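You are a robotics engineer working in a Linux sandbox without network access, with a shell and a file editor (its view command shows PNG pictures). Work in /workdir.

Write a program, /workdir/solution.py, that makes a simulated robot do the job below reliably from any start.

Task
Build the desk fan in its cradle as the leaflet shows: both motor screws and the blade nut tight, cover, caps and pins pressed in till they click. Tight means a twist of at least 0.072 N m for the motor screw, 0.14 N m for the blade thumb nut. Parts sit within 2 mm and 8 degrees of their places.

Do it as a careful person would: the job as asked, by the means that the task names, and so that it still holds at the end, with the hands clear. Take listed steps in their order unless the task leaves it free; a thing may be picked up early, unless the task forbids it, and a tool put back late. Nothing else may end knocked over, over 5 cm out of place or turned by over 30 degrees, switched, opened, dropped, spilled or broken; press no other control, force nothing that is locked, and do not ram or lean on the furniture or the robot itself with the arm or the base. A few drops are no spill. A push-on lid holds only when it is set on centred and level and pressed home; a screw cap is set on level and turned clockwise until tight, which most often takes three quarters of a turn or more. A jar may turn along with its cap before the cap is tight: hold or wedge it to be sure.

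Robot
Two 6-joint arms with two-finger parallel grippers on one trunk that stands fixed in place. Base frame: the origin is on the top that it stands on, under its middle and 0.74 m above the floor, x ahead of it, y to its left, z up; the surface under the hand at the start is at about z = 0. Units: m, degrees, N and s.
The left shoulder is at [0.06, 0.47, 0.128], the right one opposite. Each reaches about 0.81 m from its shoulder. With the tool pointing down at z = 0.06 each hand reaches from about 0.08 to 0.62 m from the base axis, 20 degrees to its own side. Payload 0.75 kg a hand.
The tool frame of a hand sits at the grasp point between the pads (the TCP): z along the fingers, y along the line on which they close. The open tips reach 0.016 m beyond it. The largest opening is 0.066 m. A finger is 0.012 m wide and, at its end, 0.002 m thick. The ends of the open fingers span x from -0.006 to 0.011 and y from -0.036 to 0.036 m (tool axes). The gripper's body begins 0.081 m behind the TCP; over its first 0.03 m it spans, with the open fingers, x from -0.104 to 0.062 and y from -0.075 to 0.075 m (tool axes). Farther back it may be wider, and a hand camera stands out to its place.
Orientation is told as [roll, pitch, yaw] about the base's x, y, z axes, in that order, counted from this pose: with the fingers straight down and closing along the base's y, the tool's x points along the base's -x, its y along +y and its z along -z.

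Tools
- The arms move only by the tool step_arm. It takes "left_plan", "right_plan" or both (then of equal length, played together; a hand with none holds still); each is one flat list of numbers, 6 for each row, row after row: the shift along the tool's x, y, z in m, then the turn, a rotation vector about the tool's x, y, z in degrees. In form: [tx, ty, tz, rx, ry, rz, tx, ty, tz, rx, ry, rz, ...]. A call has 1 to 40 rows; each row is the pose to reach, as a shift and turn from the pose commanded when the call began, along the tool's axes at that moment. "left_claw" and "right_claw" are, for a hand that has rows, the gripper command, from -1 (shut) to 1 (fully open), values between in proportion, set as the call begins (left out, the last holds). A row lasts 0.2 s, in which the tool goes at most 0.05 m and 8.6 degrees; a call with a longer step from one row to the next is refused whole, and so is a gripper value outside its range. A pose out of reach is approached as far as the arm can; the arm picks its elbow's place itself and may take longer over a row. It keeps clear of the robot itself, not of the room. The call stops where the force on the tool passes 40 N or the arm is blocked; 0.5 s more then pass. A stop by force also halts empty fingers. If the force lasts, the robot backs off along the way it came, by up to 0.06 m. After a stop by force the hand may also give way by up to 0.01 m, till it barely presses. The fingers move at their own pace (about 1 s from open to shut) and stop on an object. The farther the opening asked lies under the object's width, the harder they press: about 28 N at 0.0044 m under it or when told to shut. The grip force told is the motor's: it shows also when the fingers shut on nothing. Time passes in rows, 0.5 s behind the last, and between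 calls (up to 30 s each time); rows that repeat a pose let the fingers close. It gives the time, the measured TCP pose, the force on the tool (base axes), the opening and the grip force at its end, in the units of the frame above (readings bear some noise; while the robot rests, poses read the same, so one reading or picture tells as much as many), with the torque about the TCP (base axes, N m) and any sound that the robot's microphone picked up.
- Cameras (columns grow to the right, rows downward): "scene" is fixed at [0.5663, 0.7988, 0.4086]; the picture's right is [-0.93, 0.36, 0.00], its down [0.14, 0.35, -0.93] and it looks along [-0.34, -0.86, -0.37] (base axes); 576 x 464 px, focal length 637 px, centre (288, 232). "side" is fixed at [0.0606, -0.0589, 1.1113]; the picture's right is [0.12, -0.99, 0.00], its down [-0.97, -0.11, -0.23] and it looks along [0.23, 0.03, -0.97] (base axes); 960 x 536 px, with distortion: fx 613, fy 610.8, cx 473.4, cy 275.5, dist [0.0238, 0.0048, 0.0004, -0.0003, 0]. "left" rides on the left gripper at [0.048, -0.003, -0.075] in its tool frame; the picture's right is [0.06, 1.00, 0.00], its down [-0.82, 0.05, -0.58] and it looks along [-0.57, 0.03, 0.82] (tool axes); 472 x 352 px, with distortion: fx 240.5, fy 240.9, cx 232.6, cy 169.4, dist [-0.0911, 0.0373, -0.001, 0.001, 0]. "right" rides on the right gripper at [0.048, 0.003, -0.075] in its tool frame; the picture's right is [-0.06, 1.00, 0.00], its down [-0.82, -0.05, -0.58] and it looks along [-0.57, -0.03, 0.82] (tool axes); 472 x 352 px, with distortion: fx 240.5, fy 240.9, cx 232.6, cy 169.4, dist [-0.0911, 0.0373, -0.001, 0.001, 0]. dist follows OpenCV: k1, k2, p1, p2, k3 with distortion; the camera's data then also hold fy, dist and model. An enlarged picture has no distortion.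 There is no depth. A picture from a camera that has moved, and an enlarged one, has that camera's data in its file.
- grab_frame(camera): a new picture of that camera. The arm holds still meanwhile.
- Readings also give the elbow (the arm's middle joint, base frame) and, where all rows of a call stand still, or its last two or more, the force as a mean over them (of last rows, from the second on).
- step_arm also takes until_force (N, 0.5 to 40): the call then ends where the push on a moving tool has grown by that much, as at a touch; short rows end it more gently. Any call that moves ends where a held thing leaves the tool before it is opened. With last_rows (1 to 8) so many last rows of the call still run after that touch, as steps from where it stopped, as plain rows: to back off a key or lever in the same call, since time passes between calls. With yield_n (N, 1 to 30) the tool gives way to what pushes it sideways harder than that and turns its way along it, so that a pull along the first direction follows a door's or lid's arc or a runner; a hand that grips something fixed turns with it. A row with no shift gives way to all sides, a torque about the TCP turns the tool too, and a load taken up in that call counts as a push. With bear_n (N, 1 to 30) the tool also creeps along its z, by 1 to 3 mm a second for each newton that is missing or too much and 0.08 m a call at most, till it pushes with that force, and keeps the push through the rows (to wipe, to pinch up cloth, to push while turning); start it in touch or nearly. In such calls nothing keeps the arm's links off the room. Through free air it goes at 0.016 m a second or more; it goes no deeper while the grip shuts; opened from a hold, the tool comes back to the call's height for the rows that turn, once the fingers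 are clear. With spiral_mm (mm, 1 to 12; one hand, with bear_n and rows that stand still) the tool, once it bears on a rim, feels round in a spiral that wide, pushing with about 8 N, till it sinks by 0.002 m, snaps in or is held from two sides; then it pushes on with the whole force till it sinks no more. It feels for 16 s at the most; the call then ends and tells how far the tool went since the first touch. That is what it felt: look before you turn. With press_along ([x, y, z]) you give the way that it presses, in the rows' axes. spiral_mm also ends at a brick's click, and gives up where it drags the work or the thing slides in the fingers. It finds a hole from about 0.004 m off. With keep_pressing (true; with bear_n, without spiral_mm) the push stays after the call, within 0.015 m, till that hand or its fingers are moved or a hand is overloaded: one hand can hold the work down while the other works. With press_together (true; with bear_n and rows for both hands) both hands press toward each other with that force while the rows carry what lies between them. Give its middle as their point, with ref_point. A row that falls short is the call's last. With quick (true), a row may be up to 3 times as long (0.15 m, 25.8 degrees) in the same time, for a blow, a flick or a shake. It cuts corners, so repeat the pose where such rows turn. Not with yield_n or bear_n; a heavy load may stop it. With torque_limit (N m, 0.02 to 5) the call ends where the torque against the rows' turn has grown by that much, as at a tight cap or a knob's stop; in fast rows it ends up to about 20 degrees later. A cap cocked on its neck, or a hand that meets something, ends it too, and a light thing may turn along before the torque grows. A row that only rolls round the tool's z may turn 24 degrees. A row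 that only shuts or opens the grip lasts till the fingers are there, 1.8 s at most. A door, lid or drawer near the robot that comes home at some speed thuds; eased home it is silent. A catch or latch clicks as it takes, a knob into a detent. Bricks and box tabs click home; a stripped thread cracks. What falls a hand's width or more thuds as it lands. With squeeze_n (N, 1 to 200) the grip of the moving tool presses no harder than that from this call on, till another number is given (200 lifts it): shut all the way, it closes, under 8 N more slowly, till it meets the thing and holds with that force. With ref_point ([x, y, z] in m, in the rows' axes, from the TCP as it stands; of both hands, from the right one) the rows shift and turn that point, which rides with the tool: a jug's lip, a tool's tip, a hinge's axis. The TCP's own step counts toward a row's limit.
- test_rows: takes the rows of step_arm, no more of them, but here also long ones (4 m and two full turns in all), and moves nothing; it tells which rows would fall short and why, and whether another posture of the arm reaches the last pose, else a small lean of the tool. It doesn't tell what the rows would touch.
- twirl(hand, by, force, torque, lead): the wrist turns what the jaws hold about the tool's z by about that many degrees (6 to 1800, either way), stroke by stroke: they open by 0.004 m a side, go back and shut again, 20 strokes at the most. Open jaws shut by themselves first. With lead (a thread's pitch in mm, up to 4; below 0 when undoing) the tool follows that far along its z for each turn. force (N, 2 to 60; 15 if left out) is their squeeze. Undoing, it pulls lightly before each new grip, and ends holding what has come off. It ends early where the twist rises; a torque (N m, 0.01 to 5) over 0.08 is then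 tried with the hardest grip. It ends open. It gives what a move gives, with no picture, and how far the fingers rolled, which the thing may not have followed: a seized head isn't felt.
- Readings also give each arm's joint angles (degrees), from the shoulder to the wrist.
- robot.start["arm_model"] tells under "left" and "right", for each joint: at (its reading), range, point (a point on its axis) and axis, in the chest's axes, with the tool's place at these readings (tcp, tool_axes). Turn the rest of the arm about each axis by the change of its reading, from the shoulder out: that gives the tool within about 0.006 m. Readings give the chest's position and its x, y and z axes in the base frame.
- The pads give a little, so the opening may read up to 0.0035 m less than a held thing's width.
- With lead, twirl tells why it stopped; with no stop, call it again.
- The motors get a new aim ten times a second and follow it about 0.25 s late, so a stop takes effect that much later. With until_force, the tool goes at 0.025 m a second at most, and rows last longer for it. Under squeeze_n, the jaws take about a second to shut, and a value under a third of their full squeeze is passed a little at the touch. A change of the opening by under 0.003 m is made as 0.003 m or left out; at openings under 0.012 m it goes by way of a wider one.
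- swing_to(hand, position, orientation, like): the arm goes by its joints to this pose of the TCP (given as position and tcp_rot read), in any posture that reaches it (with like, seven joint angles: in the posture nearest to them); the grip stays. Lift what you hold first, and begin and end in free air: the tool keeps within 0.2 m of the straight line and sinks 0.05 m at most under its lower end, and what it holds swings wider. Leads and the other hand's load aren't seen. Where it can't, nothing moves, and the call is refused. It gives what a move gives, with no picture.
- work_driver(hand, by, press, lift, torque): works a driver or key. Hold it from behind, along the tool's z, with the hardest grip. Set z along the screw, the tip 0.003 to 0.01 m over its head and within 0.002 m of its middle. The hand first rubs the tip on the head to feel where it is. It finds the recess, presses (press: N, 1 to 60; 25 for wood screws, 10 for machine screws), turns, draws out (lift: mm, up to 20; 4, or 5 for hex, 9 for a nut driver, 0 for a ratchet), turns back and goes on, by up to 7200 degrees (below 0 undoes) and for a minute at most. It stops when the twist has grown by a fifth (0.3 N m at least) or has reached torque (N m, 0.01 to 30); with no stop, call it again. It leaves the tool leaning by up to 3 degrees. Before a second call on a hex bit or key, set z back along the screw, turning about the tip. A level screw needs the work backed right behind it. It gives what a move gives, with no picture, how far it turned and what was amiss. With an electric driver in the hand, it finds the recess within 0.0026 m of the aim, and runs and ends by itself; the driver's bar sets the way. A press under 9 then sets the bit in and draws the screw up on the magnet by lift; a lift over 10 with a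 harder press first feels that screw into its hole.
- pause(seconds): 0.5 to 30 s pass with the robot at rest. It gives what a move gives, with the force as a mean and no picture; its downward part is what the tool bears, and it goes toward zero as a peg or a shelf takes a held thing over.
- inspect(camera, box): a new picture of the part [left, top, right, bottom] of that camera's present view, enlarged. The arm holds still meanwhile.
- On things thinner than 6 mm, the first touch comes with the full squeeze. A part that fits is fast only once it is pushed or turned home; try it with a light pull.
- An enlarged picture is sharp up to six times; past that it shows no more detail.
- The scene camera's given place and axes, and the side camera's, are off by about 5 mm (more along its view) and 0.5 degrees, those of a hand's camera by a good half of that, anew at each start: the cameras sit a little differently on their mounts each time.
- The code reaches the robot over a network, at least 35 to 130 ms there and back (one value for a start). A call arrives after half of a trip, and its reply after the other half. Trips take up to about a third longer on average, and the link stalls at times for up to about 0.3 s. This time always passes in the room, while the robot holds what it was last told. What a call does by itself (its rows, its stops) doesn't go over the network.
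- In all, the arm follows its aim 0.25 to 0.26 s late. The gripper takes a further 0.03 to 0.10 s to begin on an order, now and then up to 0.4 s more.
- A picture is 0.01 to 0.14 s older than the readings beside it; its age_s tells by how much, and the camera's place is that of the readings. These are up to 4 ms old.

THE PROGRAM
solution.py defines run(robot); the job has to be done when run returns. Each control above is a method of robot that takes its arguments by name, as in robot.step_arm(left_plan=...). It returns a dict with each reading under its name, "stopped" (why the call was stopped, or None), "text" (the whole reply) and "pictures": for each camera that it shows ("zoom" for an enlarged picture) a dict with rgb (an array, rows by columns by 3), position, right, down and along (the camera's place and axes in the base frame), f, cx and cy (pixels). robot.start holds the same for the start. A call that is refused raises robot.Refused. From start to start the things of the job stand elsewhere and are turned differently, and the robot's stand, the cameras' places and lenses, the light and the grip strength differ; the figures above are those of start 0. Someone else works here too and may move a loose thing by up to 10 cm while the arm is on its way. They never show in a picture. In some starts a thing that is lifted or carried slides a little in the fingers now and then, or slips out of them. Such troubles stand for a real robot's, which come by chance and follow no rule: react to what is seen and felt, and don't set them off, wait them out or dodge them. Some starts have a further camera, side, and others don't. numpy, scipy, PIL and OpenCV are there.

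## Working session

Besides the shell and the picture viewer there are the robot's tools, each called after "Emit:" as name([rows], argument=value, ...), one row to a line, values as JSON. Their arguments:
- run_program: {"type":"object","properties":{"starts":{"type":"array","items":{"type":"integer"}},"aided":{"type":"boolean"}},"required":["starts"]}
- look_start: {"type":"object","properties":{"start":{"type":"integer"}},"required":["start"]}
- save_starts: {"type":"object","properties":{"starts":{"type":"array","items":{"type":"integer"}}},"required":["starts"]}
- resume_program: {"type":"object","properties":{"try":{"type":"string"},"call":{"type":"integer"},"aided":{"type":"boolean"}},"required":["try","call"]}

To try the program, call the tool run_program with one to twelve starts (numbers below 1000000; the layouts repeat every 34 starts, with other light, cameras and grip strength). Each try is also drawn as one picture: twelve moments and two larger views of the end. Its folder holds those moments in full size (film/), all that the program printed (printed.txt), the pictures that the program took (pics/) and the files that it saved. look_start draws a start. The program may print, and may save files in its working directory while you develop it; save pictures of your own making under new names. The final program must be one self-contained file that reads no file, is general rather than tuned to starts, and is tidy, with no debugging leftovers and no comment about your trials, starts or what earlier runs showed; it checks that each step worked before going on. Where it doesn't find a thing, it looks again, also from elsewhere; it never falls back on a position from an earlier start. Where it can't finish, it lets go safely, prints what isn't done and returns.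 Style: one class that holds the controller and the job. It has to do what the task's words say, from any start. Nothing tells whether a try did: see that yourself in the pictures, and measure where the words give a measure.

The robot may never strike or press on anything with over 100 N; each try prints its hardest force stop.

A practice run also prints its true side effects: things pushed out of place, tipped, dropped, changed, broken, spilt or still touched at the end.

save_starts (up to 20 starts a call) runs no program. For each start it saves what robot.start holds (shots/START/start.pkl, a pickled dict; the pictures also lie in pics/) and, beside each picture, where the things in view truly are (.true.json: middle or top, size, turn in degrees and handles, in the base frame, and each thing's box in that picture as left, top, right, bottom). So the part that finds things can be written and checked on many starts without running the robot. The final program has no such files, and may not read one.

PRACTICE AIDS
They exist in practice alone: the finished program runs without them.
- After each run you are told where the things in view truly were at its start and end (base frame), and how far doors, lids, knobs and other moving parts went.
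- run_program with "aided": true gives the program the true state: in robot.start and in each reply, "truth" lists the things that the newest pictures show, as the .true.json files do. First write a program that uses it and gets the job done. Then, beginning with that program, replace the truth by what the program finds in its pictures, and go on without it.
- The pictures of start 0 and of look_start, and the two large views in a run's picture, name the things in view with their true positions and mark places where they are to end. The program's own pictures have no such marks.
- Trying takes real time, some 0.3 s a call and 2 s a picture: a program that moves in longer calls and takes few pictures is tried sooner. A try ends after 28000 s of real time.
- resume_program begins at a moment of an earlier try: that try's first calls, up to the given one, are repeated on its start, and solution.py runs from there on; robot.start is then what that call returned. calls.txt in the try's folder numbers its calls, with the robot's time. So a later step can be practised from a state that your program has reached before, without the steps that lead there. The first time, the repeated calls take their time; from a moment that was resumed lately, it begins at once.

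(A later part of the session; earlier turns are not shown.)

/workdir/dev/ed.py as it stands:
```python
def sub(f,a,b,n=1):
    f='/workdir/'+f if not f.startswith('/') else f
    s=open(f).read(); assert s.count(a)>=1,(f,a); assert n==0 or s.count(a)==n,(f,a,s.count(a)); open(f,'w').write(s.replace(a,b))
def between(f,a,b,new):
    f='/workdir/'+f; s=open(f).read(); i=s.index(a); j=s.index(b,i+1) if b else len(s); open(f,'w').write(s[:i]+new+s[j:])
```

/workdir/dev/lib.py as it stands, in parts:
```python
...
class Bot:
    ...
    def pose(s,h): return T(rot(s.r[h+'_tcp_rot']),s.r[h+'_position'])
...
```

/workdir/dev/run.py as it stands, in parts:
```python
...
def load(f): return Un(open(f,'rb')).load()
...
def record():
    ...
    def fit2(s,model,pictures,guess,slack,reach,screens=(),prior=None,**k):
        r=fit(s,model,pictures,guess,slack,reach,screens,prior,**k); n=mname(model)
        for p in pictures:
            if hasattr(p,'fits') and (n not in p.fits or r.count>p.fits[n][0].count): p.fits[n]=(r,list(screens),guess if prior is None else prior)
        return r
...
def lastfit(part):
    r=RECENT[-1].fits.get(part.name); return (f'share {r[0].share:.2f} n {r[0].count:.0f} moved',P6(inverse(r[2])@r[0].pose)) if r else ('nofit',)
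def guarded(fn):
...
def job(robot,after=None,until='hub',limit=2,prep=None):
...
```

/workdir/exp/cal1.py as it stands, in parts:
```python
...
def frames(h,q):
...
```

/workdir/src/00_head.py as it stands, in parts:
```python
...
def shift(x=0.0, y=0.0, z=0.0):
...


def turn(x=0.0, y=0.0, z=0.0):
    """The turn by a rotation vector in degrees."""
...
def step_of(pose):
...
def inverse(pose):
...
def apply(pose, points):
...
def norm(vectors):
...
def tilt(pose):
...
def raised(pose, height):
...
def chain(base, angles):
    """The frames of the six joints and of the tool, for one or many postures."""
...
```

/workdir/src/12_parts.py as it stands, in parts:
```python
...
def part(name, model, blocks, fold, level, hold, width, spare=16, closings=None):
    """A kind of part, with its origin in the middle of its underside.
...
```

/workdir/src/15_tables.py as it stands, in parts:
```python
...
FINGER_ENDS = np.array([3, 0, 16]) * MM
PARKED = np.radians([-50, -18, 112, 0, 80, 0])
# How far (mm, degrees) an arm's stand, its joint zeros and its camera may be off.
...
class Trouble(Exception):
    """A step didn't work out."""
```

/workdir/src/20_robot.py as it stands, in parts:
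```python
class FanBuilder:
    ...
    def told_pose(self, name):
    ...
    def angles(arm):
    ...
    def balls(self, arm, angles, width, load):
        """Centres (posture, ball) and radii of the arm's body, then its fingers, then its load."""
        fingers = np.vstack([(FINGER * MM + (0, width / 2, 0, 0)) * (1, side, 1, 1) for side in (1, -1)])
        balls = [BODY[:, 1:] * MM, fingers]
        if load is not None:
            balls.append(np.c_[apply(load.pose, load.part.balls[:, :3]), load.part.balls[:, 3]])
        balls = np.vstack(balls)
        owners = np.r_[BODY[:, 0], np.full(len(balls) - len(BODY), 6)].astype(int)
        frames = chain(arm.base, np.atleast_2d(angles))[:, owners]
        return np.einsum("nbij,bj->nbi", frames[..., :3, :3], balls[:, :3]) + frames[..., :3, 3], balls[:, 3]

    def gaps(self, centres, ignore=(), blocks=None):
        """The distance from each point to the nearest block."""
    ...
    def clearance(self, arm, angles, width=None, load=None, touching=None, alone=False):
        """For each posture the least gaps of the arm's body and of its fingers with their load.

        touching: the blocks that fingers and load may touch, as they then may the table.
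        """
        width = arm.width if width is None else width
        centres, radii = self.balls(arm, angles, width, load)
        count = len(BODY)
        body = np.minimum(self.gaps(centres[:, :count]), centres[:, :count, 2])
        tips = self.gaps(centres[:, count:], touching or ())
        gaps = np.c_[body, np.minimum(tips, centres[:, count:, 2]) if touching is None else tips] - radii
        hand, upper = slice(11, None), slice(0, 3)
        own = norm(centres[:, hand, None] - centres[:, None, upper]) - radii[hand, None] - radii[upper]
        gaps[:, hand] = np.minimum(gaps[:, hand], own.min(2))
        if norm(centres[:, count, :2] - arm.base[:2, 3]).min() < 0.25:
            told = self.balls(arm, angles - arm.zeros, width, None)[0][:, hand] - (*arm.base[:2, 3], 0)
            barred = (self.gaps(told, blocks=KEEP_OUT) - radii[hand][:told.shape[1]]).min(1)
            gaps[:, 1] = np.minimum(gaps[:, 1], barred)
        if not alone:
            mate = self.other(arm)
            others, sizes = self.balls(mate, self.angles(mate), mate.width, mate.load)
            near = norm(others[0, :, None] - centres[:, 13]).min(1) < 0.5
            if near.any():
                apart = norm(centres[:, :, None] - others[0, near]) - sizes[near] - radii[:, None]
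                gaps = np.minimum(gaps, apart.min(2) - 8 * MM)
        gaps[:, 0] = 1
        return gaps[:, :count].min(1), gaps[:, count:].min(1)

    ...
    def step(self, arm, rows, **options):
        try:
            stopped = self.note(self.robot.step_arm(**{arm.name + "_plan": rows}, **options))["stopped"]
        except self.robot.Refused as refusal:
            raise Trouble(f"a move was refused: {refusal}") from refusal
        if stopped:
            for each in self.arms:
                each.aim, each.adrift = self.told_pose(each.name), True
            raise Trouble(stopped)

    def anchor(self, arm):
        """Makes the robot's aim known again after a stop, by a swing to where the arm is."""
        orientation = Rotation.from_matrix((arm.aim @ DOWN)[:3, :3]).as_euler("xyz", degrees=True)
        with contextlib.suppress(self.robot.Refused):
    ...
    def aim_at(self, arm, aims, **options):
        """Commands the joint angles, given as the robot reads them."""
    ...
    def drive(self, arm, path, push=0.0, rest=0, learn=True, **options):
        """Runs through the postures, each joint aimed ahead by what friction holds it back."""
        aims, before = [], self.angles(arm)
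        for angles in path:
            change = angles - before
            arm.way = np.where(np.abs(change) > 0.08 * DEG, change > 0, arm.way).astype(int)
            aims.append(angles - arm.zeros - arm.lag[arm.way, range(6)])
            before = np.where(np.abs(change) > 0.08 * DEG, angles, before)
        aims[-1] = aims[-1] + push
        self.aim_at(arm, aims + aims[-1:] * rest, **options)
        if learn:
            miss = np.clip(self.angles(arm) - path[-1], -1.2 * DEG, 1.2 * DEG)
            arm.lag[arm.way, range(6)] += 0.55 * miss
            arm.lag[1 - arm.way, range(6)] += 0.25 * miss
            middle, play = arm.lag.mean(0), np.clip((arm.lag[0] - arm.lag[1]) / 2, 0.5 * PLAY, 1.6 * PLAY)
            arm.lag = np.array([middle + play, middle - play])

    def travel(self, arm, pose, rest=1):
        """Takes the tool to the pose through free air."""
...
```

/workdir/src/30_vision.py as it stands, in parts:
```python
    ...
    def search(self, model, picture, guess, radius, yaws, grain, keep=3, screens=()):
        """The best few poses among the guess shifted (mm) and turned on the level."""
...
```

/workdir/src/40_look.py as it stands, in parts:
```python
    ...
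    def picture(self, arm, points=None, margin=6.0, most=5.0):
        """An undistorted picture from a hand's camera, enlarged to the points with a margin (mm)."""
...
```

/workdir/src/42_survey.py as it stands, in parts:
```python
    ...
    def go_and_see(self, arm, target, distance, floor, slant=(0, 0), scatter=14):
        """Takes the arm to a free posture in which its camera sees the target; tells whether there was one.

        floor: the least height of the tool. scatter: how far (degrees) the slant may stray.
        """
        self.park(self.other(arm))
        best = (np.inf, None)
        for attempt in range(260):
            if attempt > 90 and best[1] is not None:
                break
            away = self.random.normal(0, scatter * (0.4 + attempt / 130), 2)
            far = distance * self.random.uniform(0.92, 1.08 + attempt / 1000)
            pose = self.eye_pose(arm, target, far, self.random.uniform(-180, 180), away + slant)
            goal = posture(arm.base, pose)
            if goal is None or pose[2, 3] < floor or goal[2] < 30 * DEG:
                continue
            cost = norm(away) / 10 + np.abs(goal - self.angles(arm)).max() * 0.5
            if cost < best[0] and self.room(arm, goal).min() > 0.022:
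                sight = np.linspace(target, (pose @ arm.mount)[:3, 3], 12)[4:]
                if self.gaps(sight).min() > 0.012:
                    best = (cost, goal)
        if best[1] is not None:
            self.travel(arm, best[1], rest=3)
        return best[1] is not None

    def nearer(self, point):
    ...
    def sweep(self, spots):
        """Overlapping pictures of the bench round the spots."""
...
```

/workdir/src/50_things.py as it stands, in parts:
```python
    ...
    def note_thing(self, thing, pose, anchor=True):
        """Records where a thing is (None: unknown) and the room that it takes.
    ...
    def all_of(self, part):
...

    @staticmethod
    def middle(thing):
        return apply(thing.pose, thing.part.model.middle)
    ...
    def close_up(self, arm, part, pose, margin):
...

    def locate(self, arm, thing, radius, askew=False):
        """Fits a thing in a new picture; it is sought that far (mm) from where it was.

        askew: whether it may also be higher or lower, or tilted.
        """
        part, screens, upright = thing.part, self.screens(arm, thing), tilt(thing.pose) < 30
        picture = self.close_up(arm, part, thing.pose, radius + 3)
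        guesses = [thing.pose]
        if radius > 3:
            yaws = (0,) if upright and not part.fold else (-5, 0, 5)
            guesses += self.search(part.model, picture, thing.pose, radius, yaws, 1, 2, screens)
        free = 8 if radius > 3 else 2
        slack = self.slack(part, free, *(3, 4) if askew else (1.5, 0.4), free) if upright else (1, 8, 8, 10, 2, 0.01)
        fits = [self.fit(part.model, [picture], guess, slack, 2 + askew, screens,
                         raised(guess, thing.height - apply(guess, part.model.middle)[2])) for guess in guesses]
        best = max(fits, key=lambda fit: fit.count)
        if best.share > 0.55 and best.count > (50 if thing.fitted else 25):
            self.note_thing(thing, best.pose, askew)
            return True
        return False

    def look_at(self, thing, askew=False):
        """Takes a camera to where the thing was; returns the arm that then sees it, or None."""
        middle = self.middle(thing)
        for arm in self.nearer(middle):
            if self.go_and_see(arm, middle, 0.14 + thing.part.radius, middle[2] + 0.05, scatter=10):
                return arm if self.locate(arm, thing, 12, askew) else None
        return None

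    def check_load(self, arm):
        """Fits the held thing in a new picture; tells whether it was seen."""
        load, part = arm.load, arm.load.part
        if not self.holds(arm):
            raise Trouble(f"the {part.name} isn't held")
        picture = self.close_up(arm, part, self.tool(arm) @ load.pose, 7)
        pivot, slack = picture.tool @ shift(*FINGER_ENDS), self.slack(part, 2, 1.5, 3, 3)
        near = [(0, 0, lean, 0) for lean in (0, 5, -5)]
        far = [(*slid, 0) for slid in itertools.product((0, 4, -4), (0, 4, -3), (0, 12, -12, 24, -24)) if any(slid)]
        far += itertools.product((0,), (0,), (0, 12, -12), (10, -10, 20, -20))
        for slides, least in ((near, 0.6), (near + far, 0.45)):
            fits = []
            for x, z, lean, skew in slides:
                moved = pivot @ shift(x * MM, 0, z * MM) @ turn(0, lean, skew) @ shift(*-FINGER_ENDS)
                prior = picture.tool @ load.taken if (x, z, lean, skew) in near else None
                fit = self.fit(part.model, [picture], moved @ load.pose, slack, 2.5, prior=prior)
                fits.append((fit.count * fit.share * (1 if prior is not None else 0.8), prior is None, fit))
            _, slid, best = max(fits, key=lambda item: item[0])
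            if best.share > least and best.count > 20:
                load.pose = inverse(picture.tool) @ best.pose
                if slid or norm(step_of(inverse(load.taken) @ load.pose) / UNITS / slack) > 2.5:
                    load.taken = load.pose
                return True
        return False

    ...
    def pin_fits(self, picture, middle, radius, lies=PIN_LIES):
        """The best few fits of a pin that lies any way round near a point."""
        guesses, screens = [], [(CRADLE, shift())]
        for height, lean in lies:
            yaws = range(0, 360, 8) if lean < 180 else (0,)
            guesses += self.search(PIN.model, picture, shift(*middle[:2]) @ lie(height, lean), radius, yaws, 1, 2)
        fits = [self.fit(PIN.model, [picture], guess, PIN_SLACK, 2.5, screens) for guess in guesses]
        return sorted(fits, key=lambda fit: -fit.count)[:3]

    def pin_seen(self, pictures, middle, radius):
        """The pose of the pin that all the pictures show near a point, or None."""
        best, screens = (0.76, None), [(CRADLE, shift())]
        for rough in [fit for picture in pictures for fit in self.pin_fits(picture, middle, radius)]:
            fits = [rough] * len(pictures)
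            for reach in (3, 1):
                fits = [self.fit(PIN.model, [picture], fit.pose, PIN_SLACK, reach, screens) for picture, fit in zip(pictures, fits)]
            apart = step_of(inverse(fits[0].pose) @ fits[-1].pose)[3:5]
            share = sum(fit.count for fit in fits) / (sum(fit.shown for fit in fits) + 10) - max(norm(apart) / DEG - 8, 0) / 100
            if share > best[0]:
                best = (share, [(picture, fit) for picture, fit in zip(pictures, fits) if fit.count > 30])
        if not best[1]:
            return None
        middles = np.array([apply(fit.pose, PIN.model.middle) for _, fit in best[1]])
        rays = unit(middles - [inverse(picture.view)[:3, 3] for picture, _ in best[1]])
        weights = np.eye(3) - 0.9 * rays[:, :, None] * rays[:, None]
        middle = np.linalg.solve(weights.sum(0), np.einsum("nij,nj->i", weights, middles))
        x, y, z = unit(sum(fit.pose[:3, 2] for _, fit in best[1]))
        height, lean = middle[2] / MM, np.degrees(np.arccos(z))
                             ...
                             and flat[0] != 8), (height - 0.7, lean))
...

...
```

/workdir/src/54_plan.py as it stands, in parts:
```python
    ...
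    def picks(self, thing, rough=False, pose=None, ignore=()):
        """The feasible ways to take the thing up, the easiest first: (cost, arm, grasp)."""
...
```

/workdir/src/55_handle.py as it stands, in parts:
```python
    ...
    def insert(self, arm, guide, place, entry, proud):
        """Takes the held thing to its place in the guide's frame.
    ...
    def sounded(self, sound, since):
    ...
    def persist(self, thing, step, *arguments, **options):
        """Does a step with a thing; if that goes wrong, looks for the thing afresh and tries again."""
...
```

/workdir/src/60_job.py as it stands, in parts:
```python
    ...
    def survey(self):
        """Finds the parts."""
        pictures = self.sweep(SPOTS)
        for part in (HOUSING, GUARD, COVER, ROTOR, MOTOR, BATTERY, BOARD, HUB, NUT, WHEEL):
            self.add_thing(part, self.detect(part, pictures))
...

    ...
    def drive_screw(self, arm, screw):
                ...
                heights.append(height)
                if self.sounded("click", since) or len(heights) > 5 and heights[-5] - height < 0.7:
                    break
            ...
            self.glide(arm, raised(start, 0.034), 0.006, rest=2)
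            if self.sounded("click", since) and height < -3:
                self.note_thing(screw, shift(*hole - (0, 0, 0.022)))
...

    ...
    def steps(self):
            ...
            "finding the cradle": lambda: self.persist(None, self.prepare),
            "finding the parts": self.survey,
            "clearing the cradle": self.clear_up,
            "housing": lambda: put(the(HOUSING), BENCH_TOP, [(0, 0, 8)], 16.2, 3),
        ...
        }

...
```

```bash
cd /workdir/dev; python3 - <<'E'
from ed import *
# (a) keep the wrist away from the waist's axis
sub('src/20_robot.py','''        gaps[:, 0] = 1
''','''        frames = chain(arm.base, np.atleast_2d(angles))
        gaps[:, 0] = ((frames[:, 4, :3, 3] - frames[:, 0, :3, 3]) * frames[:, 0, :3, 0]).sum(1) - WRIST_OUT
''')
sub('src/15_tables.py','PARKED = ','''# Nearer than this to the axis of its waist, an arm's wrist can't be steered.
WRIST_OUT = 0.085
PARKED = ''')
# (b) astray
sub('src/20_robot.py','''        if stopped:
            for each in self.arms:
                each.aim, each.adrift = self.told_pose(each.name), True
            raise Trouble(stopped)
''','''        if stopped:
            self.halt(stopped)

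    def halt(self, reason):
        for arm in self.arms:
            arm.aim, arm.adrift = self.told_pose(arm.name), True
        raise Trouble(reason)
''')
sub('src/20_robot.py','''        self.aim_at(arm, aims + aims[-1:] * rest, **options)
''','''        self.aim_at(arm, aims + aims[-1:] * rest, **options)
        if np.abs(self.angles(arm) - path[-1]).max() > 15 * DEG:
            self.halt(f"the {arm.name} arm didn't follow")
''')
# (c) check_load
between('src/50_things.py','        pivot, slack = picture.tool','    @staticmethod\n    def holds','''        pivot, small = picture.tool @ shift(*FINGER_ENDS), part in (SCREW, PIN)
        slack = self.slack(part, 2, 1.5, 6 if small else 3, 3)
        near = list(itertools.product((0, 1, -1)[:3 if part is SCREW else 1], (0,), (0, 6, -6), (0, 6, -6)[:3 if small else 1], (0,)))
        far = [(*slid, 0, 0) for slid in itertools.product((0, 4, -4), (0, 4, -3), (0, 12, -12, 24, -24)) if any(slid)]
        far += itertools.product((0,), (0,), (0, 12, -12), (0,), (10, -10, 20, -20))
        fits = []
        for slides, least in ((near, 0.85 if small else 0.6), (far, 0.7 if small else 0.45)):
            for x, z, lean, roll, skew in slides:
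                moved = pivot @ shift(x * MM, 0, z * MM) @ turn(roll, lean, skew) @ shift(*-FINGER_ENDS)
                fit = self.fit(part.model, [picture], moved @ load.pose, slack, 1.2 if part is SCREW else 2.5,
                               prior=picture.tool @ load.taken if slides is near else None)
                fits.append((fit.merit * (1 if slides is near else 0.8), slides is far, fit))
            _, slid, best = max(fits, key=lambda item: item[0])
            if best.share > least and best.count > 20:
                load.pose = inverse(picture.tool) @ best.pose
                if slid or norm(step_of(inverse(load.taken) @ load.pose) / UNITS / slack) > 2.5:
                    load.taken = load.pose
                return True
        return False

''')
# (d) pins
sub('src/50_things.py','return sorted(fits, key=lambda fit: -fit.count)[:3]','return sorted(fits, key=lambda fit: -fit.merit)[:3]')
sub('src/50_things.py','best, screens = (0.76, None)','best, screens = (0.52, None)')
sub('src/50_things.py','''            share = sum(fit.count for fit in fits) / (sum(fit.shown for fit in fits) + 10) - max(norm(apart) / DEG - 8, 0) / 100
''','''            share = sum(fit.exact * fit.shown for fit in fits) / (max(sum(fit.shown for fit in fits), 130) + 10)
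            share -= max(norm(apart) / DEG - 8, 0) / 100
''')
sub('src/50_things.py','best = max(fits, key=lambda fit: fit.count)\n        if best.share > 0.55','best = max(fits, key=lambda fit: fit.merit)\n        if best.share > 0.55')
E
./py <<'E'
S=[s for s in load('/workdir/data/screws.pkl')]
for r,n,k,p in S:
    if k=='locate':
        f,sc,g=p.fits['motor screw']; F=[]
        for G in [g]+B.search(SCREW.model,p,g,4,(0,),1,2,sc):
          for a,b_ in ((0,0),(10,0),(-10,0),(0,10),(0,-10)):
            F.append(B.fit(SCREW.model,[p],G@shift(z=.016)@turn(a,b_)@shift(z=-.016),(8,8,3,8,8,.01),1.2,sc))
        q=max(F,key=lambda f:f.merit); print(r[1:],n,f'{q.share:.2f} {q.exact:.2f} n{q.shown} tilt {tilt(q.pose):.0f}',apply(q.pose,(0,0,.017))/MM) if g[0,3]<.1 or q.exact<.65 else 0
for S in (0,10,23,12,21,7):
    b=ck(f'{S}_survey')
    for t in b.all_of(PIN):
        if t.pose is not None: print(S,b.middle(t)/MM,f'tilt {tilt(t.pose):.0f} axis {np.degrees(np.arctan2(t.pose[1,2],t.pose[0,2])):.0f}',len(b.picks(t)),len(b.picks(t,True))) if 100<b.middle(t)[0]/MM<175 and abs(b.middle(t)[1])<.14 else 0
E
```

```text
64_start0 375 0.82 0.46 n200 tilt 9 [27.41 29.15 41.59]
64_start0 408 1.00 0.83 n205 tilt 2 [-25.79  29.45  41.8 ]
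64_start0 472 0.61 0.33 n205 tilt 6 [-28.83  28.7   41.29]
64_start0 502 0.68 0.38 n202 tilt 17 [-26.48  29.5   40.43]
64_start12 321 0.91 0.50 n193 tilt 8 [26.78 28.82 38.96]
64_start12 350 0.83 0.53 n194 tilt 5 [-26.07  30.15  38.27]
64_start21 329 0.88 0.65 n196 tilt 2 [25.6  29.38 40.84]
64_start21 366 0.96 0.68 n205 tilt 11 [-25.96  29.39  40.15]
64_start23 367 0.95 0.69 n190 tilt 2 [25.25 29.24 40.53]
64_start23 406 0.95 0.75 n189 tilt 0 [-26.32  28.84  41.68]
63_start10 538 0.95 0.69 n188 tilt 3 [25.95 29.06 41.19]
63_start10 563 0.85 0.54 n183 tilt 9 [132.99  61.91  36.79]
63_start10 565 0.89 0.58 n184 tilt 11 [132.77  62.49  37.33]
63_start10 589 0.89 0.59 n196 tilt 8 [-26.78  29.1   40.79]
63_start21 356 0.90 0.69 n199 tilt 1 [-26.24  29.44  41.68]
63_start21 364 1.00 0.90 n195 tilt 1 [-25.96  29.34  41.41]
63_start21 366 0.95 0.73 n205 tilt 1 [-25.9   30.11  41.32]
63_start21 368 1.00 0.86 n205 tilt 1 [-26.25  29.38  41.48]
63_start7 344 0.90 0.65 n205 tilt 8 [133.61  99.81  39.31]
63_start7 372 0.91 0.71 n193 tilt 1 [25.49 29.3  40.94]
63_start7 404 0.94 0.75 n194 tilt 1 [-26.38  29.34  40.79]
0 [122.7  -55.56  11.41] tilt 81 axis -103 0 6
10 [135.9  -79.05  12.08] tilt 78 axis 49 0 10
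23 [133.29 113.38   1.15] tilt 98 axis -6 0 0
21 [102.19  71.49  16.  ] tilt 180 axis -114 4 84
```

```bash
cd /workdir/dev; python3 - <<'E'
from ed import *
between('src/50_things.py','    def locate(self','    def look_at(','''    def locate(self, arm, thing, radius, askew=False):
        """Fits a thing in a new picture; it is sought that far (mm) from where it was.

        askew: whether it may also be higher or lower, or tilted.
        """
        part, screens, upright = thing.part, self.screens(arm, thing), tilt(thing.pose) < 30
        picture = self.close_up(arm, part, thing.pose, radius + 3)
        guesses = [thing.pose]
        if radius > 3:
            yaws = (0,) if upright and not part.fold else (-5, 0, 5)
            guesses += self.search(part.model, picture, thing.pose, radius, yaws, 1, 2, screens)
        free, reach, least = 8 if radius > 3 else 2, 2 + askew, 0.0
        if part is SCREW and upright:
            leans = [shift(z=0.016) @ turn(x, y) @ shift(z=-0.016) for x, y in ((0, 0), (10, 0), (-10, 0), (0, 10), (0, -10))]
            guesses, reach, least = [guess @ lean for guess in guesses for lean in leans], 1.2, 0.6 if askew else 0.48
        slack = self.slack(part, free, *(3, 4) if askew else (1.5, 0.4), free) if upright else (1, 8, 8, 10, 2, 0.01)
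        fits = [self.fit(part.model, [picture], guess, slack, reach, screens,
                         raised(guess, thing.height - apply(guess, part.model.middle)[2])) for guess in guesses]
        best = max(fits, key=lambda fit: fit.merit)
        if best.share > 0.55 and best.exact > least and best.count > (50 if thing.fitted else 25):
            self.note_thing(thing, best.pose, askew)
            return True
        return False

''')
sub('src/60_job.py','''            if self.sounded("click", since) and height < -3:''','''            if self.sounded("click", since) and -9.5 < height < -3:''')
sub('src/60_job.py','''                if self.sounded("click", since) or len(heights) > 5 and heights[-5] - height < 0.7:''','''                if self.sounded("click", since) or height < -9.5 or len(heights) > 5 and heights[-5] - height < 0.7:''')
sub('src/60_job.py','''        pictures = self.sweep(SPOTS)
        for part in''','''        del self.things[1:]
        pictures = self.sweep(SPOTS)
        for part in''')
sub('src/60_job.py','"finding the parts": self.survey,','"finding the parts": lambda: self.persist(None, self.survey),')
sub('src/60_job.py','"clearing the cradle": self.clear_up,','"clearing the cradle": lambda: self.persist(None, self.clear_up),')
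sub('src/42_survey.py','''        if best[1] is not None:
            self.travel(arm, best[1], rest=3)
        return best[1] is not None
''','''        if best[1] is not None:
            self.travel(arm, best[1], rest=3)
        return best[1] is not None
''')
sub('dev/run.py',"return (f'share {r[0].share:.2f} n {r[0].count:.0f} moved'","return (f'share {r[0].share:.2f} ex {r[0].exact:.2f} n {r[0].count:.0f} moved'")
sub('dev/run.py',"(n not in p.fits or r.count>p.fits[n][0].count)","(n not in p.fits or r.merit>p.fits[n][0].merit)")
E
./py <<'E'
b=ck('0_survey'); a=b.right
for q in ([-24,-47,126,-16,96,-127],[-68,-66,124,5,95,-164],[50,-18,112,0,80,0]):
    print(b.clearance(a,np.radians(q),alone=True))
for S in (0,10,23):
  b=ck(f'{S}_survey'); b.park=lambda a:0; b.travel=lambda a,q,rest=0:setattr(a,'read',q-a.zeros)
  print([int(b.go_and_see(b.left if y>0 else b.right,(x,y,0),.29,.12)) for x,y in SPOTS])
E
cat > ../solution.py <<'E'
import sys; sys.path.insert(0,'/workdir/dev')
from run import *
import run as R
@guarded
def run(robot):
    job(robot,limit=5)
E
rm -rf ../runs/0[0-5]*/p ../runs/0[0-5]*/pics
```

```text
(array([0.02]), array([0.04]))
(array([-0.08]), array([0.07]))
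(array([0.04]), array([0.18]))
[1, 1, 1, 1, 1, 1, 1, 1, 1, 1, 1, 1, 1, 1, 1, 1, 1, 1, 1, 1, 1, 1, 1]
[1, 1, 1, 1, 1, 1, 1, 1, 1, 1, 1, 1, 1, 1, 1, 1, 1, 1, 1, 1, 1, 1, 1]
[1, 1, 1, 1, 1, 1, 1, 1, 1, 1, 1, 1, 1, 1, 1, 1, 1, 1, 1, 1, 1, 1, 1]
```

Emit:
run_program(starts=[1,2,3,4,6,18], aided=true)

```text
start 1: the program ran to its end; ended at 1723 s after 1163 calls; force stops 0; side effects: none; picture: runs/065_start1/film.png
truly, at the start (base frame, m): desk fan housing middle [0.197, 0.221, 0.024], turned -19.0 degrees; eared motor middle [0.348, 0.182, 0.023], turned -71.0 degrees; fan rotor middle [0.57, -0.429, 0.005], turned 65.0 degrees; battery pack middle [0.546, 0.35, 0.009], turned 100.0 degrees; speed board middle [0.336, -0.227, 0.014], turned -30.0 degrees; front guard middle [0.209, -0.287, 0.014], turned -11.0 degrees; push pin middle [0.477, -0.142, 0.008], turned 115.0 degrees; push pin middle [0.188, -0.044, 0.005], turned 44.0 degrees; push pin middle [0.416, -0.031, 0.005], turned -124.0 degrees; push pin middle [0.384, -0.469, 0.005], turned 9.0 degrees; blade thumb nut middle [0.481, 0.251, 0.007], turned -35.0 degrees; battery cover middle [0.238, -0.506, 0.01], turned 38.0 degrees; speed wheel cap middle [0.475, -0.211, 0.007], turned -153.0 degrees; hub cap middle [0.411, -0.257, 0.005], turned -68.0 degrees; electric cross screwdriver middle [0.312, 0.379, 0.159], turned 0.0 degrees; way bar (green end pushed in: it drives in; red: o middle [0.312, 0.374, 0.108], slid to 0.005 (shut -0.005, open 0.005)
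truly, at the end (base frame, m): desk fan housing middle [0.318, -0.044, 0.032], turned 0.0 degrees; eared motor middle [0.318, -0.015, 0.034], turned 180.0 degrees; fan rotor middle [0.317, -0.014, 0.043], turned -55.0 degrees; battery pack middle [0.289, -0.117, 0.055], turned -179.0 degrees; speed board middle [0.355, -0.116, 0.064], turned 0.0 degrees; front guard middle [0.317, -0.015, 0.063], turned -90.0 degrees; motor screw middle [0.343, -0.015, 0.028], turned 98.0 degrees; push pin middle [0.375, 0.043, 0.061], turned -1.0 degrees; push pin middle [0.376, -0.073, 0.06], turned 71.0 degrees; push pin middle [0.259, 0.043, 0.061], turned -176.0 degrees; push pin middle [0.26, -0.073, 0.06], turned 116.0 degrees; blade thumb nut middle [0.318, -0.015, 0.055], turned 29.0 degrees; battery cover middle [0.318, -0.115, 0.059], turned 0.0 degrees; speed wheel cap middle [0.355, -0.116, 0.075], turned -94.0 degrees; hub cap middle [0.317, -0.015, 0.077], turned 112.0 degrees; electric cross screwdriver middle [0.311, 0.38, 0.159], turned -2.0 degrees
truly, parts that move: way bar (green end pushed in: it drives in; red: o slides from -5 (shut) to 5 (open) mm: 5 at the start, 5 to 5 on the way, 5 at the end; electric cross screwdriver shaft turns from 0 (shut) to 360 (open) degrees: 0 at the start, -4701.8 to 0 on the way, -4701.8 at the end
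582 s: something holds the left arm back
1004 s: the battery doesn't sit at its place
1203 s: stopped in row 5 (right hand): the held thing left the tool; the commanded pose is now the measured one
1443 s: the push pin isn't where it was
065_start1 last ck ['hub:1162']

start 2: the program ran to its end; ended at 2384 s after 1980 calls; force stops 0; side effects: none; picture: runs/065_start2/film.png
truly, at the start (base frame, m): desk fan housing middle [0.214, 0.204, 0.024], turned 5.0 degrees; eared motor middle [0.487, 0.27, 0.023], turned -60.0 degrees; fan rotor middle [0.463, -0.356, 0.005], turned -3.0 degrees; battery pack middle [0.351, 0.125, 0.009], turned -19.0 degrees; speed board middle [0.402, -0.189, 0.014], turned -28.0 degrees; front guard middle [0.164, -0.274, 0.014], turned 139.0 degrees; motor screw middle [0.45, 0.055, 0.03], turned 0.0 degrees; push pin middle [0.465, 0.121, 0.005], turned 151.0 degrees; push pin middle [0.468, -0.167, 0.008], turned -153.0 degrees; push pin middle [0.464, 0.156, 0.005], turned -89.0 degrees; push pin middle [0.409, -0.243, 0.005], turned 22.0 degrees; blade thumb nut middle [0.384, 0.201, 0.007], turned -156.0 degrees; battery cover middle [0.313, -0.458, 0.01], turned -84.0 degrees; speed wheel cap middle [0.203, -0.527, 0.007], turned 68.0 degrees; hub cap middle [0.564, -0.353, 0.005], turned 19.0 degrees; electric cross screwdriver middle [0.312, 0.379, 0.159], turned 0.0 degrees
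truly, at the end (base frame, m): desk fan housing middle [0.316, -0.045, 0.032], turned 0.0 degrees; eared motor middle [0.317, -0.016, 0.034], turned 179.0 degrees; fan rotor middle [0.318, -0.017, 0.043], turned 169.0 degrees; battery pack middle [0.287, -0.117, 0.055], turned 0.0 degrees; speed board middle [0.354, -0.117, 0.064], turned 0.0 degrees; front guard middle [0.316, -0.016, 0.063], turned -180.0 degrees; motor screw middle [0.342, -0.016, 0.028], turned -27.0 degrees; push pin middle [0.374, 0.042, 0.06], turned -17.0 degrees; push pin middle [0.258, -0.074, 0.06], turned 112.0 degrees; push pin middle [0.258, 0.042, 0.06], turned 120.0 degrees; push pin middle [0.374, -0.074, 0.06], turned -178.0 degrees; blade thumb nut middle [0.317, -0.016, 0.055], turned -90.0 degrees; battery cover middle [0.316, -0.116, 0.059], turned 0.0 degrees; speed wheel cap middle [0.354, -0.117, 0.075], turned -97.0 degrees; hub cap middle [0.316, -0.016, 0.077], turned -151.0 degrees; electric cross screwdriver middle [0.314, 0.378, 0.159], turned -2.0 degrees
truly, parts that move: way bar (green end pushed in: it drives in; red: o slides from -5 (shut) to 5 (open) mm: 5 at the start, 5 to 5 on the way, 5 at the end; electric cross screwdriver shaft turns from 0 (shut) to 360 (open) degrees: 0 at the start, 0 to 0 on the way, 0 at the end
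1129 s: the battery doesn't sit at its place
1178 s: the speed board isn't where it was
1421 s: the speed wheel cap isn't where it was
1623 s: the speed wheel cap wasn't found
2242 s: something holds the right arm back
065_start2 last ck ['hub:1979']

start 3: the program ran to its end; ended at 1575 s after 1122 calls; force stops 0; side effects: none; picture: runs/065_start3/film.png
truly, at the start (base frame, m): desk fan housing middle [0.245, 0.151, 0.024], turned -88.0 degrees; eared motor middle [0.226, 0.296, 0.023], turned 30.0 degrees; fan rotor middle [0.548, -0.392, 0.005], turned 161.0 degrees; battery pack middle [0.511, 0.302, 0.009], turned 45.0 degrees; speed board middle [0.093, -0.159, 0.014], turned 66.0 degrees; front guard middle [0.26, -0.266, 0.014], turned 1.0 degrees; motor screw middle [0.4, 0.055, 0.03], turned 0.0 degrees; motor screw middle [0.4, 0.015, 0.03], turned 0.0 degrees; push pin middle [0.374, -0.239, 0.005], turned 40.0 degrees; push pin middle [0.343, -0.169, 0.005], turned -103.0 degrees; push pin middle [0.291, 0.016, 0.013], turned -44.0 degrees; push pin middle [0.465, -0.358, 0.005], turned -68.0 degrees; blade thumb nut middle [0.416, 0.192, 0.007], turned -46.0 degrees; battery cover middle [0.267, -0.4, 0.01], turned 0.0 degrees; hub cap middle [0.391, -0.377, 0.005], turned 110.0 degrees; electric cross screwdriver middle [0.262, 0.379, 0.159], turned 0.0 degrees
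truly, at the end (base frame, m): desk fan housing middle [0.267, -0.045, 0.032], turned 0.0 degrees; eared motor middle [0.266, -0.015, 0.034], turned -1.0 degrees; fan rotor middle [0.268, -0.016, 0.043], turned 179.0 degrees; battery pack middle [0.238, -0.118, 0.055], turned 0.0 degrees; speed board middle [0.305, -0.117, 0.064], turned -180.0 degrees; front guard middle [0.267, -0.016, 0.063], turned -180.0 degrees; motor screw middle [0.293, -0.015, 0.028], turned -148.0 degrees; motor screw middle [0.241, -0.016, 0.028], turned 129.0 degrees; push pin middle [0.209, -0.074, 0.06], turned 119.0 degrees; push pin middle [0.208, 0.042, 0.06], turned 129.0 degrees; push pin middle [0.324, 0.043, 0.06], turned 4.0 degrees; push pin middle [0.325, -0.073, 0.06], turned -121.0 degrees; blade thumb nut middle [0.266, -0.015, 0.055], turned 10.0 degrees; battery cover middle [0.267, -0.115, 0.059], turned 0.0 degrees; speed wheel cap middle [0.305, -0.117, 0.075], turned -66.0 degrees; hub cap middle [0.267, -0.016, 0.077], turned -111.0 degrees
truly, parts that move: way bar (green end pushed in: it drives in; red: o slides from -5 (shut) to 5 (open) mm: 5 at the start, 5 to 5 on the way, 5 at the end; electric cross screwdriver shaft turns from 0 (shut) to 360 (open) degrees: 0 at the start, 0 to 0 on the way, 0 at the end
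715 s: the fingers missed the rotor
973 s: the battery doesn't sit at its place
1014 s: the battery doesn't sit at its place
065_start3 last ck ['hub:1121']

start 4: the program ran to its end; ended at 1973 s after 1309 calls; force stops 0; side effects: none; picture: runs/065_start4/film.png
truly, at the start (base frame, m): desk fan housing middle [0.255, 0.249, 0.024], turned 52.0 degrees; eared motor middle [0.213, 0.005, 0.023], turned 113.0 degrees; fan rotor middle [0.503, -0.311, 0.005], turned 28.0 degrees; battery pack middle [0.431, 0.301, 0.009], turned 33.0 degrees; speed board middle [0.115, -0.357, 0.014], turned 12.0 degrees; front guard middle [0.32, -0.301, 0.014], turned -87.0 degrees; motor screw middle [0.45, 0.105, 0.03], turned 0.0 degrees; motor screw middle [0.45, 0.065, 0.03], turned 0.0 degrees; push pin middle [0.387, -0.179, 0.005], turned -43.0 degrees; push pin middle [0.313, -0.06, 0.013], turned 67.0 degrees; push pin middle [0.213, -0.162, 0.005], turned -69.0 degrees; push pin middle [0.466, 0.215, 0.005], turned 54.0 degrees; blade thumb nut middle [0.428, 0.187, 0.007], turned 115.0 degrees; battery cover middle [0.5, -0.484, 0.01], turned -109.0 degrees; speed wheel cap middle [0.312, -0.473, 0.007], turned 66.0 degrees; hub cap middle [0.214, -0.469, 0.005], turned 53.0 degrees
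truly, at the end (base frame, m): desk fan housing middle [0.317, 0.005, 0.032], turned 0.0 degrees; eared motor middle [0.317, 0.034, 0.034], turned -180.0 degrees; fan rotor middle [0.315, 0.034, 0.043], turned 25.0 degrees; battery pack middle [0.288, -0.067, 0.055], turned 1.0 degrees; front guard middle [0.317, 0.034, 0.063], turned -180.0 degrees; motor screw middle [0.291, 0.034, 0.028], turned 32.0 degrees; motor screw middle [0.343, 0.034, 0.028], turned -20.0 degrees; push pin middle [0.259, -0.024, 0.061], turned -6.0 degrees; push pin middle [0.374, 0.093, 0.06], turned 1.0 degrees; push pin middle [0.375, -0.023, 0.06], turned -172.0 degrees; push pin middle [0.258, 0.092, 0.06], turned -75.0 degrees; blade thumb nut middle [0.317, 0.034, 0.055], turned -161.0 degrees; battery cover middle [0.317, -0.065, 0.059], turned 0.0 degrees; speed wheel cap middle [0.355, -0.066, 0.075], turned 67.0 degrees; hub cap middle [0.317, 0.034, 0.077], turned -74.0 degrees; electric cross screwdriver middle [0.312, 0.43, 0.159], turned -2.0 degrees
1291 s: the push pin isn't where it was
1329 s: the fingers can't get at the push pin
065_start4 last ck ['hub:1308']

start 6: the program ran to its end; ended at 1583 s after 1546 calls; force stops 0; side effects: none; picture: runs/065_start6/film.png
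truly, at the start (base frame, m): desk fan housing middle [0.254, 0.204, 0.024], turned 21.0 degrees; eared motor middle [0.475, 0.242, 0.023], turned -55.0 degrees; fan rotor middle [0.552, -0.421, 0.005], turned 166.0 degrees; battery pack middle [0.518, 0.38, 0.009], turned -119.0 degrees; speed board middle [0.403, -0.409, 0.014], turned -91.0 degrees; front guard middle [0.335, -0.299, 0.014], turned 0.0 degrees; motor screw middle [0.45, 0.055, 0.03], turned 0.0 degrees; motor screw middle [0.45, 0.015, 0.03], turned 0.0 degrees; push pin middle [0.546, -0.361, 0.005], turned -104.0 degrees; push pin middle [0.266, -0.107, 0.013], turned -55.0 degrees; push pin middle [0.51, -0.306, 0.005], turned -153.0 degrees; push pin middle [0.48, 0.066, 0.007], turned 68.0 degrees; blade thumb nut middle [0.598, 0.221, 0.007], turned -79.0 degrees; battery cover middle [0.233, -0.463, 0.01], turned 126.0 degrees; speed wheel cap middle [0.444, -0.285, 0.007], turned -173.0 degrees; hub cap middle [0.12, -0.175, 0.005], turned 153.0 degrees
truly, at the end (base frame, m): desk fan housing middle [0.318, -0.045, 0.032], turned 0.0 degrees; eared motor middle [0.507, 0.252, 0.014], turned -58.0 degrees; fan rotor middle [0.552, -0.421, 0.005], turned 166.0 degrees; battery pack middle [0.518, 0.38, 0.009], turned -119.0 degrees; speed board middle [0.403, -0.409, 0.014], turned -91.0 degrees; front guard middle [0.335, -0.299, 0.014], turned 0.0 degrees; motor screw middle [0.45, 0.055, 0.03], turned 0.0 degrees; push pin middle [0.546, -0.361, 0.005], turned -104.0 degrees; push pin middle [0.177, -0.001, 0.005], turned -94.0 degrees; push pin middle [0.51, -0.306, 0.005], turned -153.0 degrees; push pin middle [0.48, 0.066, 0.007], turned 68.0 degrees; blade thumb nut middle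 [0.598, 0.221, 0.007], turned -79.0 degrees; battery cover middle [0.233, -0.463, 0.01], turned 126.0 degrees; speed wheel cap middle [0.444, -0.285, 0.007], turned -173.0 degrees; hub cap middle [0.12, -0.175, 0.005], turned 153.0 degrees; electric cross screwdriver middle [0.312, 0.379, 0.159], turned 0.0 degrees
621 s: stopped in row 6 (left hand): the held thing left the tool; the commanded pose is now the measured one
828 s: the motor wasn't found
1010 s: the motor wasn't found
1188 s: the motor wasn't found
1378 s: the motor wasn't found
1583 s: the motor wasn't found
065_start6 last ck ['housing:327']
st):
  File "/workdir/dev/run.py", line 88, in run
    try: fn(robot)
  File "solution.py", line 6, in run
    job(robot,limit=5)
  File "/workdir/dev/run.py", line 153, in job
    log('=====',name); step()
  File "fan", line 1940, in <lambda>
    "motor": lambda: put(the(MOTOR), the(HOUSING), [(0, 29, 3)], 12.1, 3),
  File "fan", line 1807, in put
    self.persist(thing, self.fit_in, thing, *arguments, **options)
  File "fan", line 1708, in persist
    self.find(thing)
  File "/workdir/dev/run.py", line 139, in g
    log('>>',name,*show(s,*a,**k)); return f(s,*a,**k)
  File "fan", line 1399, in find
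    raise Trouble(f"the {thing.part.name} wasn't found")
run.Trouble: the motor wasn't found

start 18: the program ran to its end; ended at 3475 s after 2212 calls; force stops 0; side effects: none; picture: runs/065_start18/film.png
truly, at the start (base frame, m): desk fan housing middle [0.171, 0.22, 0.024], turned 97.0 degrees; eared motor middle [0.407, 0.176, 0.023], turned 85.0 degrees; fan rotor middle [0.58, -0.355, 0.005], turned -40.0 degrees; battery pack middle [0.473, 0.191, 0.009], turned 108.0 degrees; speed board middle [0.097, -0.212, 0.014], turned 18.0 degrees; front guard middle [0.323, -0.27, 0.014], turned 10.0 degrees; motor screw middle [0.45, 0.055, 0.03], turned 0.0 degrees; push pin middle [0.317, -0.033, 0.013], turned -139.0 degrees; push pin middle [0.482, -0.167, 0.005], turned 147.0 degrees; push pin middle [0.549, -0.344, 0.011], turned -174.0 degrees; push pin middle [0.502, -0.365, 0.005], turned 82.0 degrees; blade thumb nut middle [0.324, 0.257, 0.007], turned -172.0 degrees; battery cover middle [0.322, -0.446, 0.01], turned 130.0 degrees; speed wheel cap middle [0.355, -0.579, 0.007], turned -13.0 degrees; hub cap middle [0.199, -0.371, 0.005], turned 81.0 degrees; electric cross screwdriver middle [0.312, 0.379, 0.159], turned 0.0 degrees
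truly, at the end (base frame, m): desk fan housing middle [0.317, -0.045, 0.032], turned 0.0 degrees; eared motor middle [0.317, -0.016, 0.034], turned -1.0 degrees; fan rotor middle [0.316, -0.015, 0.043], turned -49.0 degrees; battery pack middle [0.287, -0.118, 0.055], turned 0.0 degrees; speed board middle [0.354, -0.118, 0.064], turned 180.0 degrees; front guard middle [0.317, -0.016, 0.063], turned 90.0 degrees; motor screw middle [0.343, -0.016, 0.028], turned -146.0 degrees; push pin middle [0.259, 0.042, 0.06], turned -33.0 degrees; push pin middle [0.375, 0.041, 0.06], turned -27.0 degrees; push pin middle [0.351, 0.003, 0.016], turned 112.0 degrees; push pin middle [0.375, -0.075, 0.06], turned -140.0 degrees; blade thumb nut middle [0.317, -0.016, 0.055], turned -34.0 degrees; battery cover middle [0.317, -0.116, 0.059], turned 0.0 degrees; speed wheel cap middle [0.354, -0.118, 0.075], turned 87.0 degrees; hub cap middle [0.199, -0.371, 0.005], turned 81.0 degrees; desk fan leaflet middle [0.629, -0.035, 0.133], turned -89.0 degrees
truly, parts that move: way bar (green end pushed in: it drives in; red: o slides from -5 (shut) to 5 (open) mm: 5 at the start, 5 to 5 on the way, 5 at the end; electric cross screwdriver shaft turns from 0 (shut) to 360 (open) degrees: 0 at the start, -4984.5 to 0 on the way, -4984.5 at the end
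2016 s: the fingers can't get at the push pin
2084 s: the fingers can't get at the push pin
2788 s: the push pin wasn't found
3289 s: the push pin wasn't found
3466 s: the fingers can't get at the push pin
3475 s: the fingers can't get at the push pin
065_start18 last ck ['guard:896']
, thing, *arguments, **options)
  File "fan", line 1709, in persist
    return step(*arguments, **options)
  File "fan", line 1795, in fit_in
    arm, place = self.mount(thing, guide, spots, entry, proud)
  File "fan", line 1770, in mount
    way = self.fetch(thing, seats, fan + ["plate", "brackets"])
  File "fan", line 1658, in fetch
    self.set_aside(thing, seats, touching)
  File "/workdir/dev/run.py", line 139, in g
    log('>>',name,*show(s,*a,**k)); return f(s,*a,**k)
  File "fan", line 1630, in set_aside
    return self.shove(thing)
  File "fan", line 1637, in shove
    raise Trouble(f"the fingers can't get at the {thing.part.name}")
run.Trouble: the fingers can't get at the push pin
```

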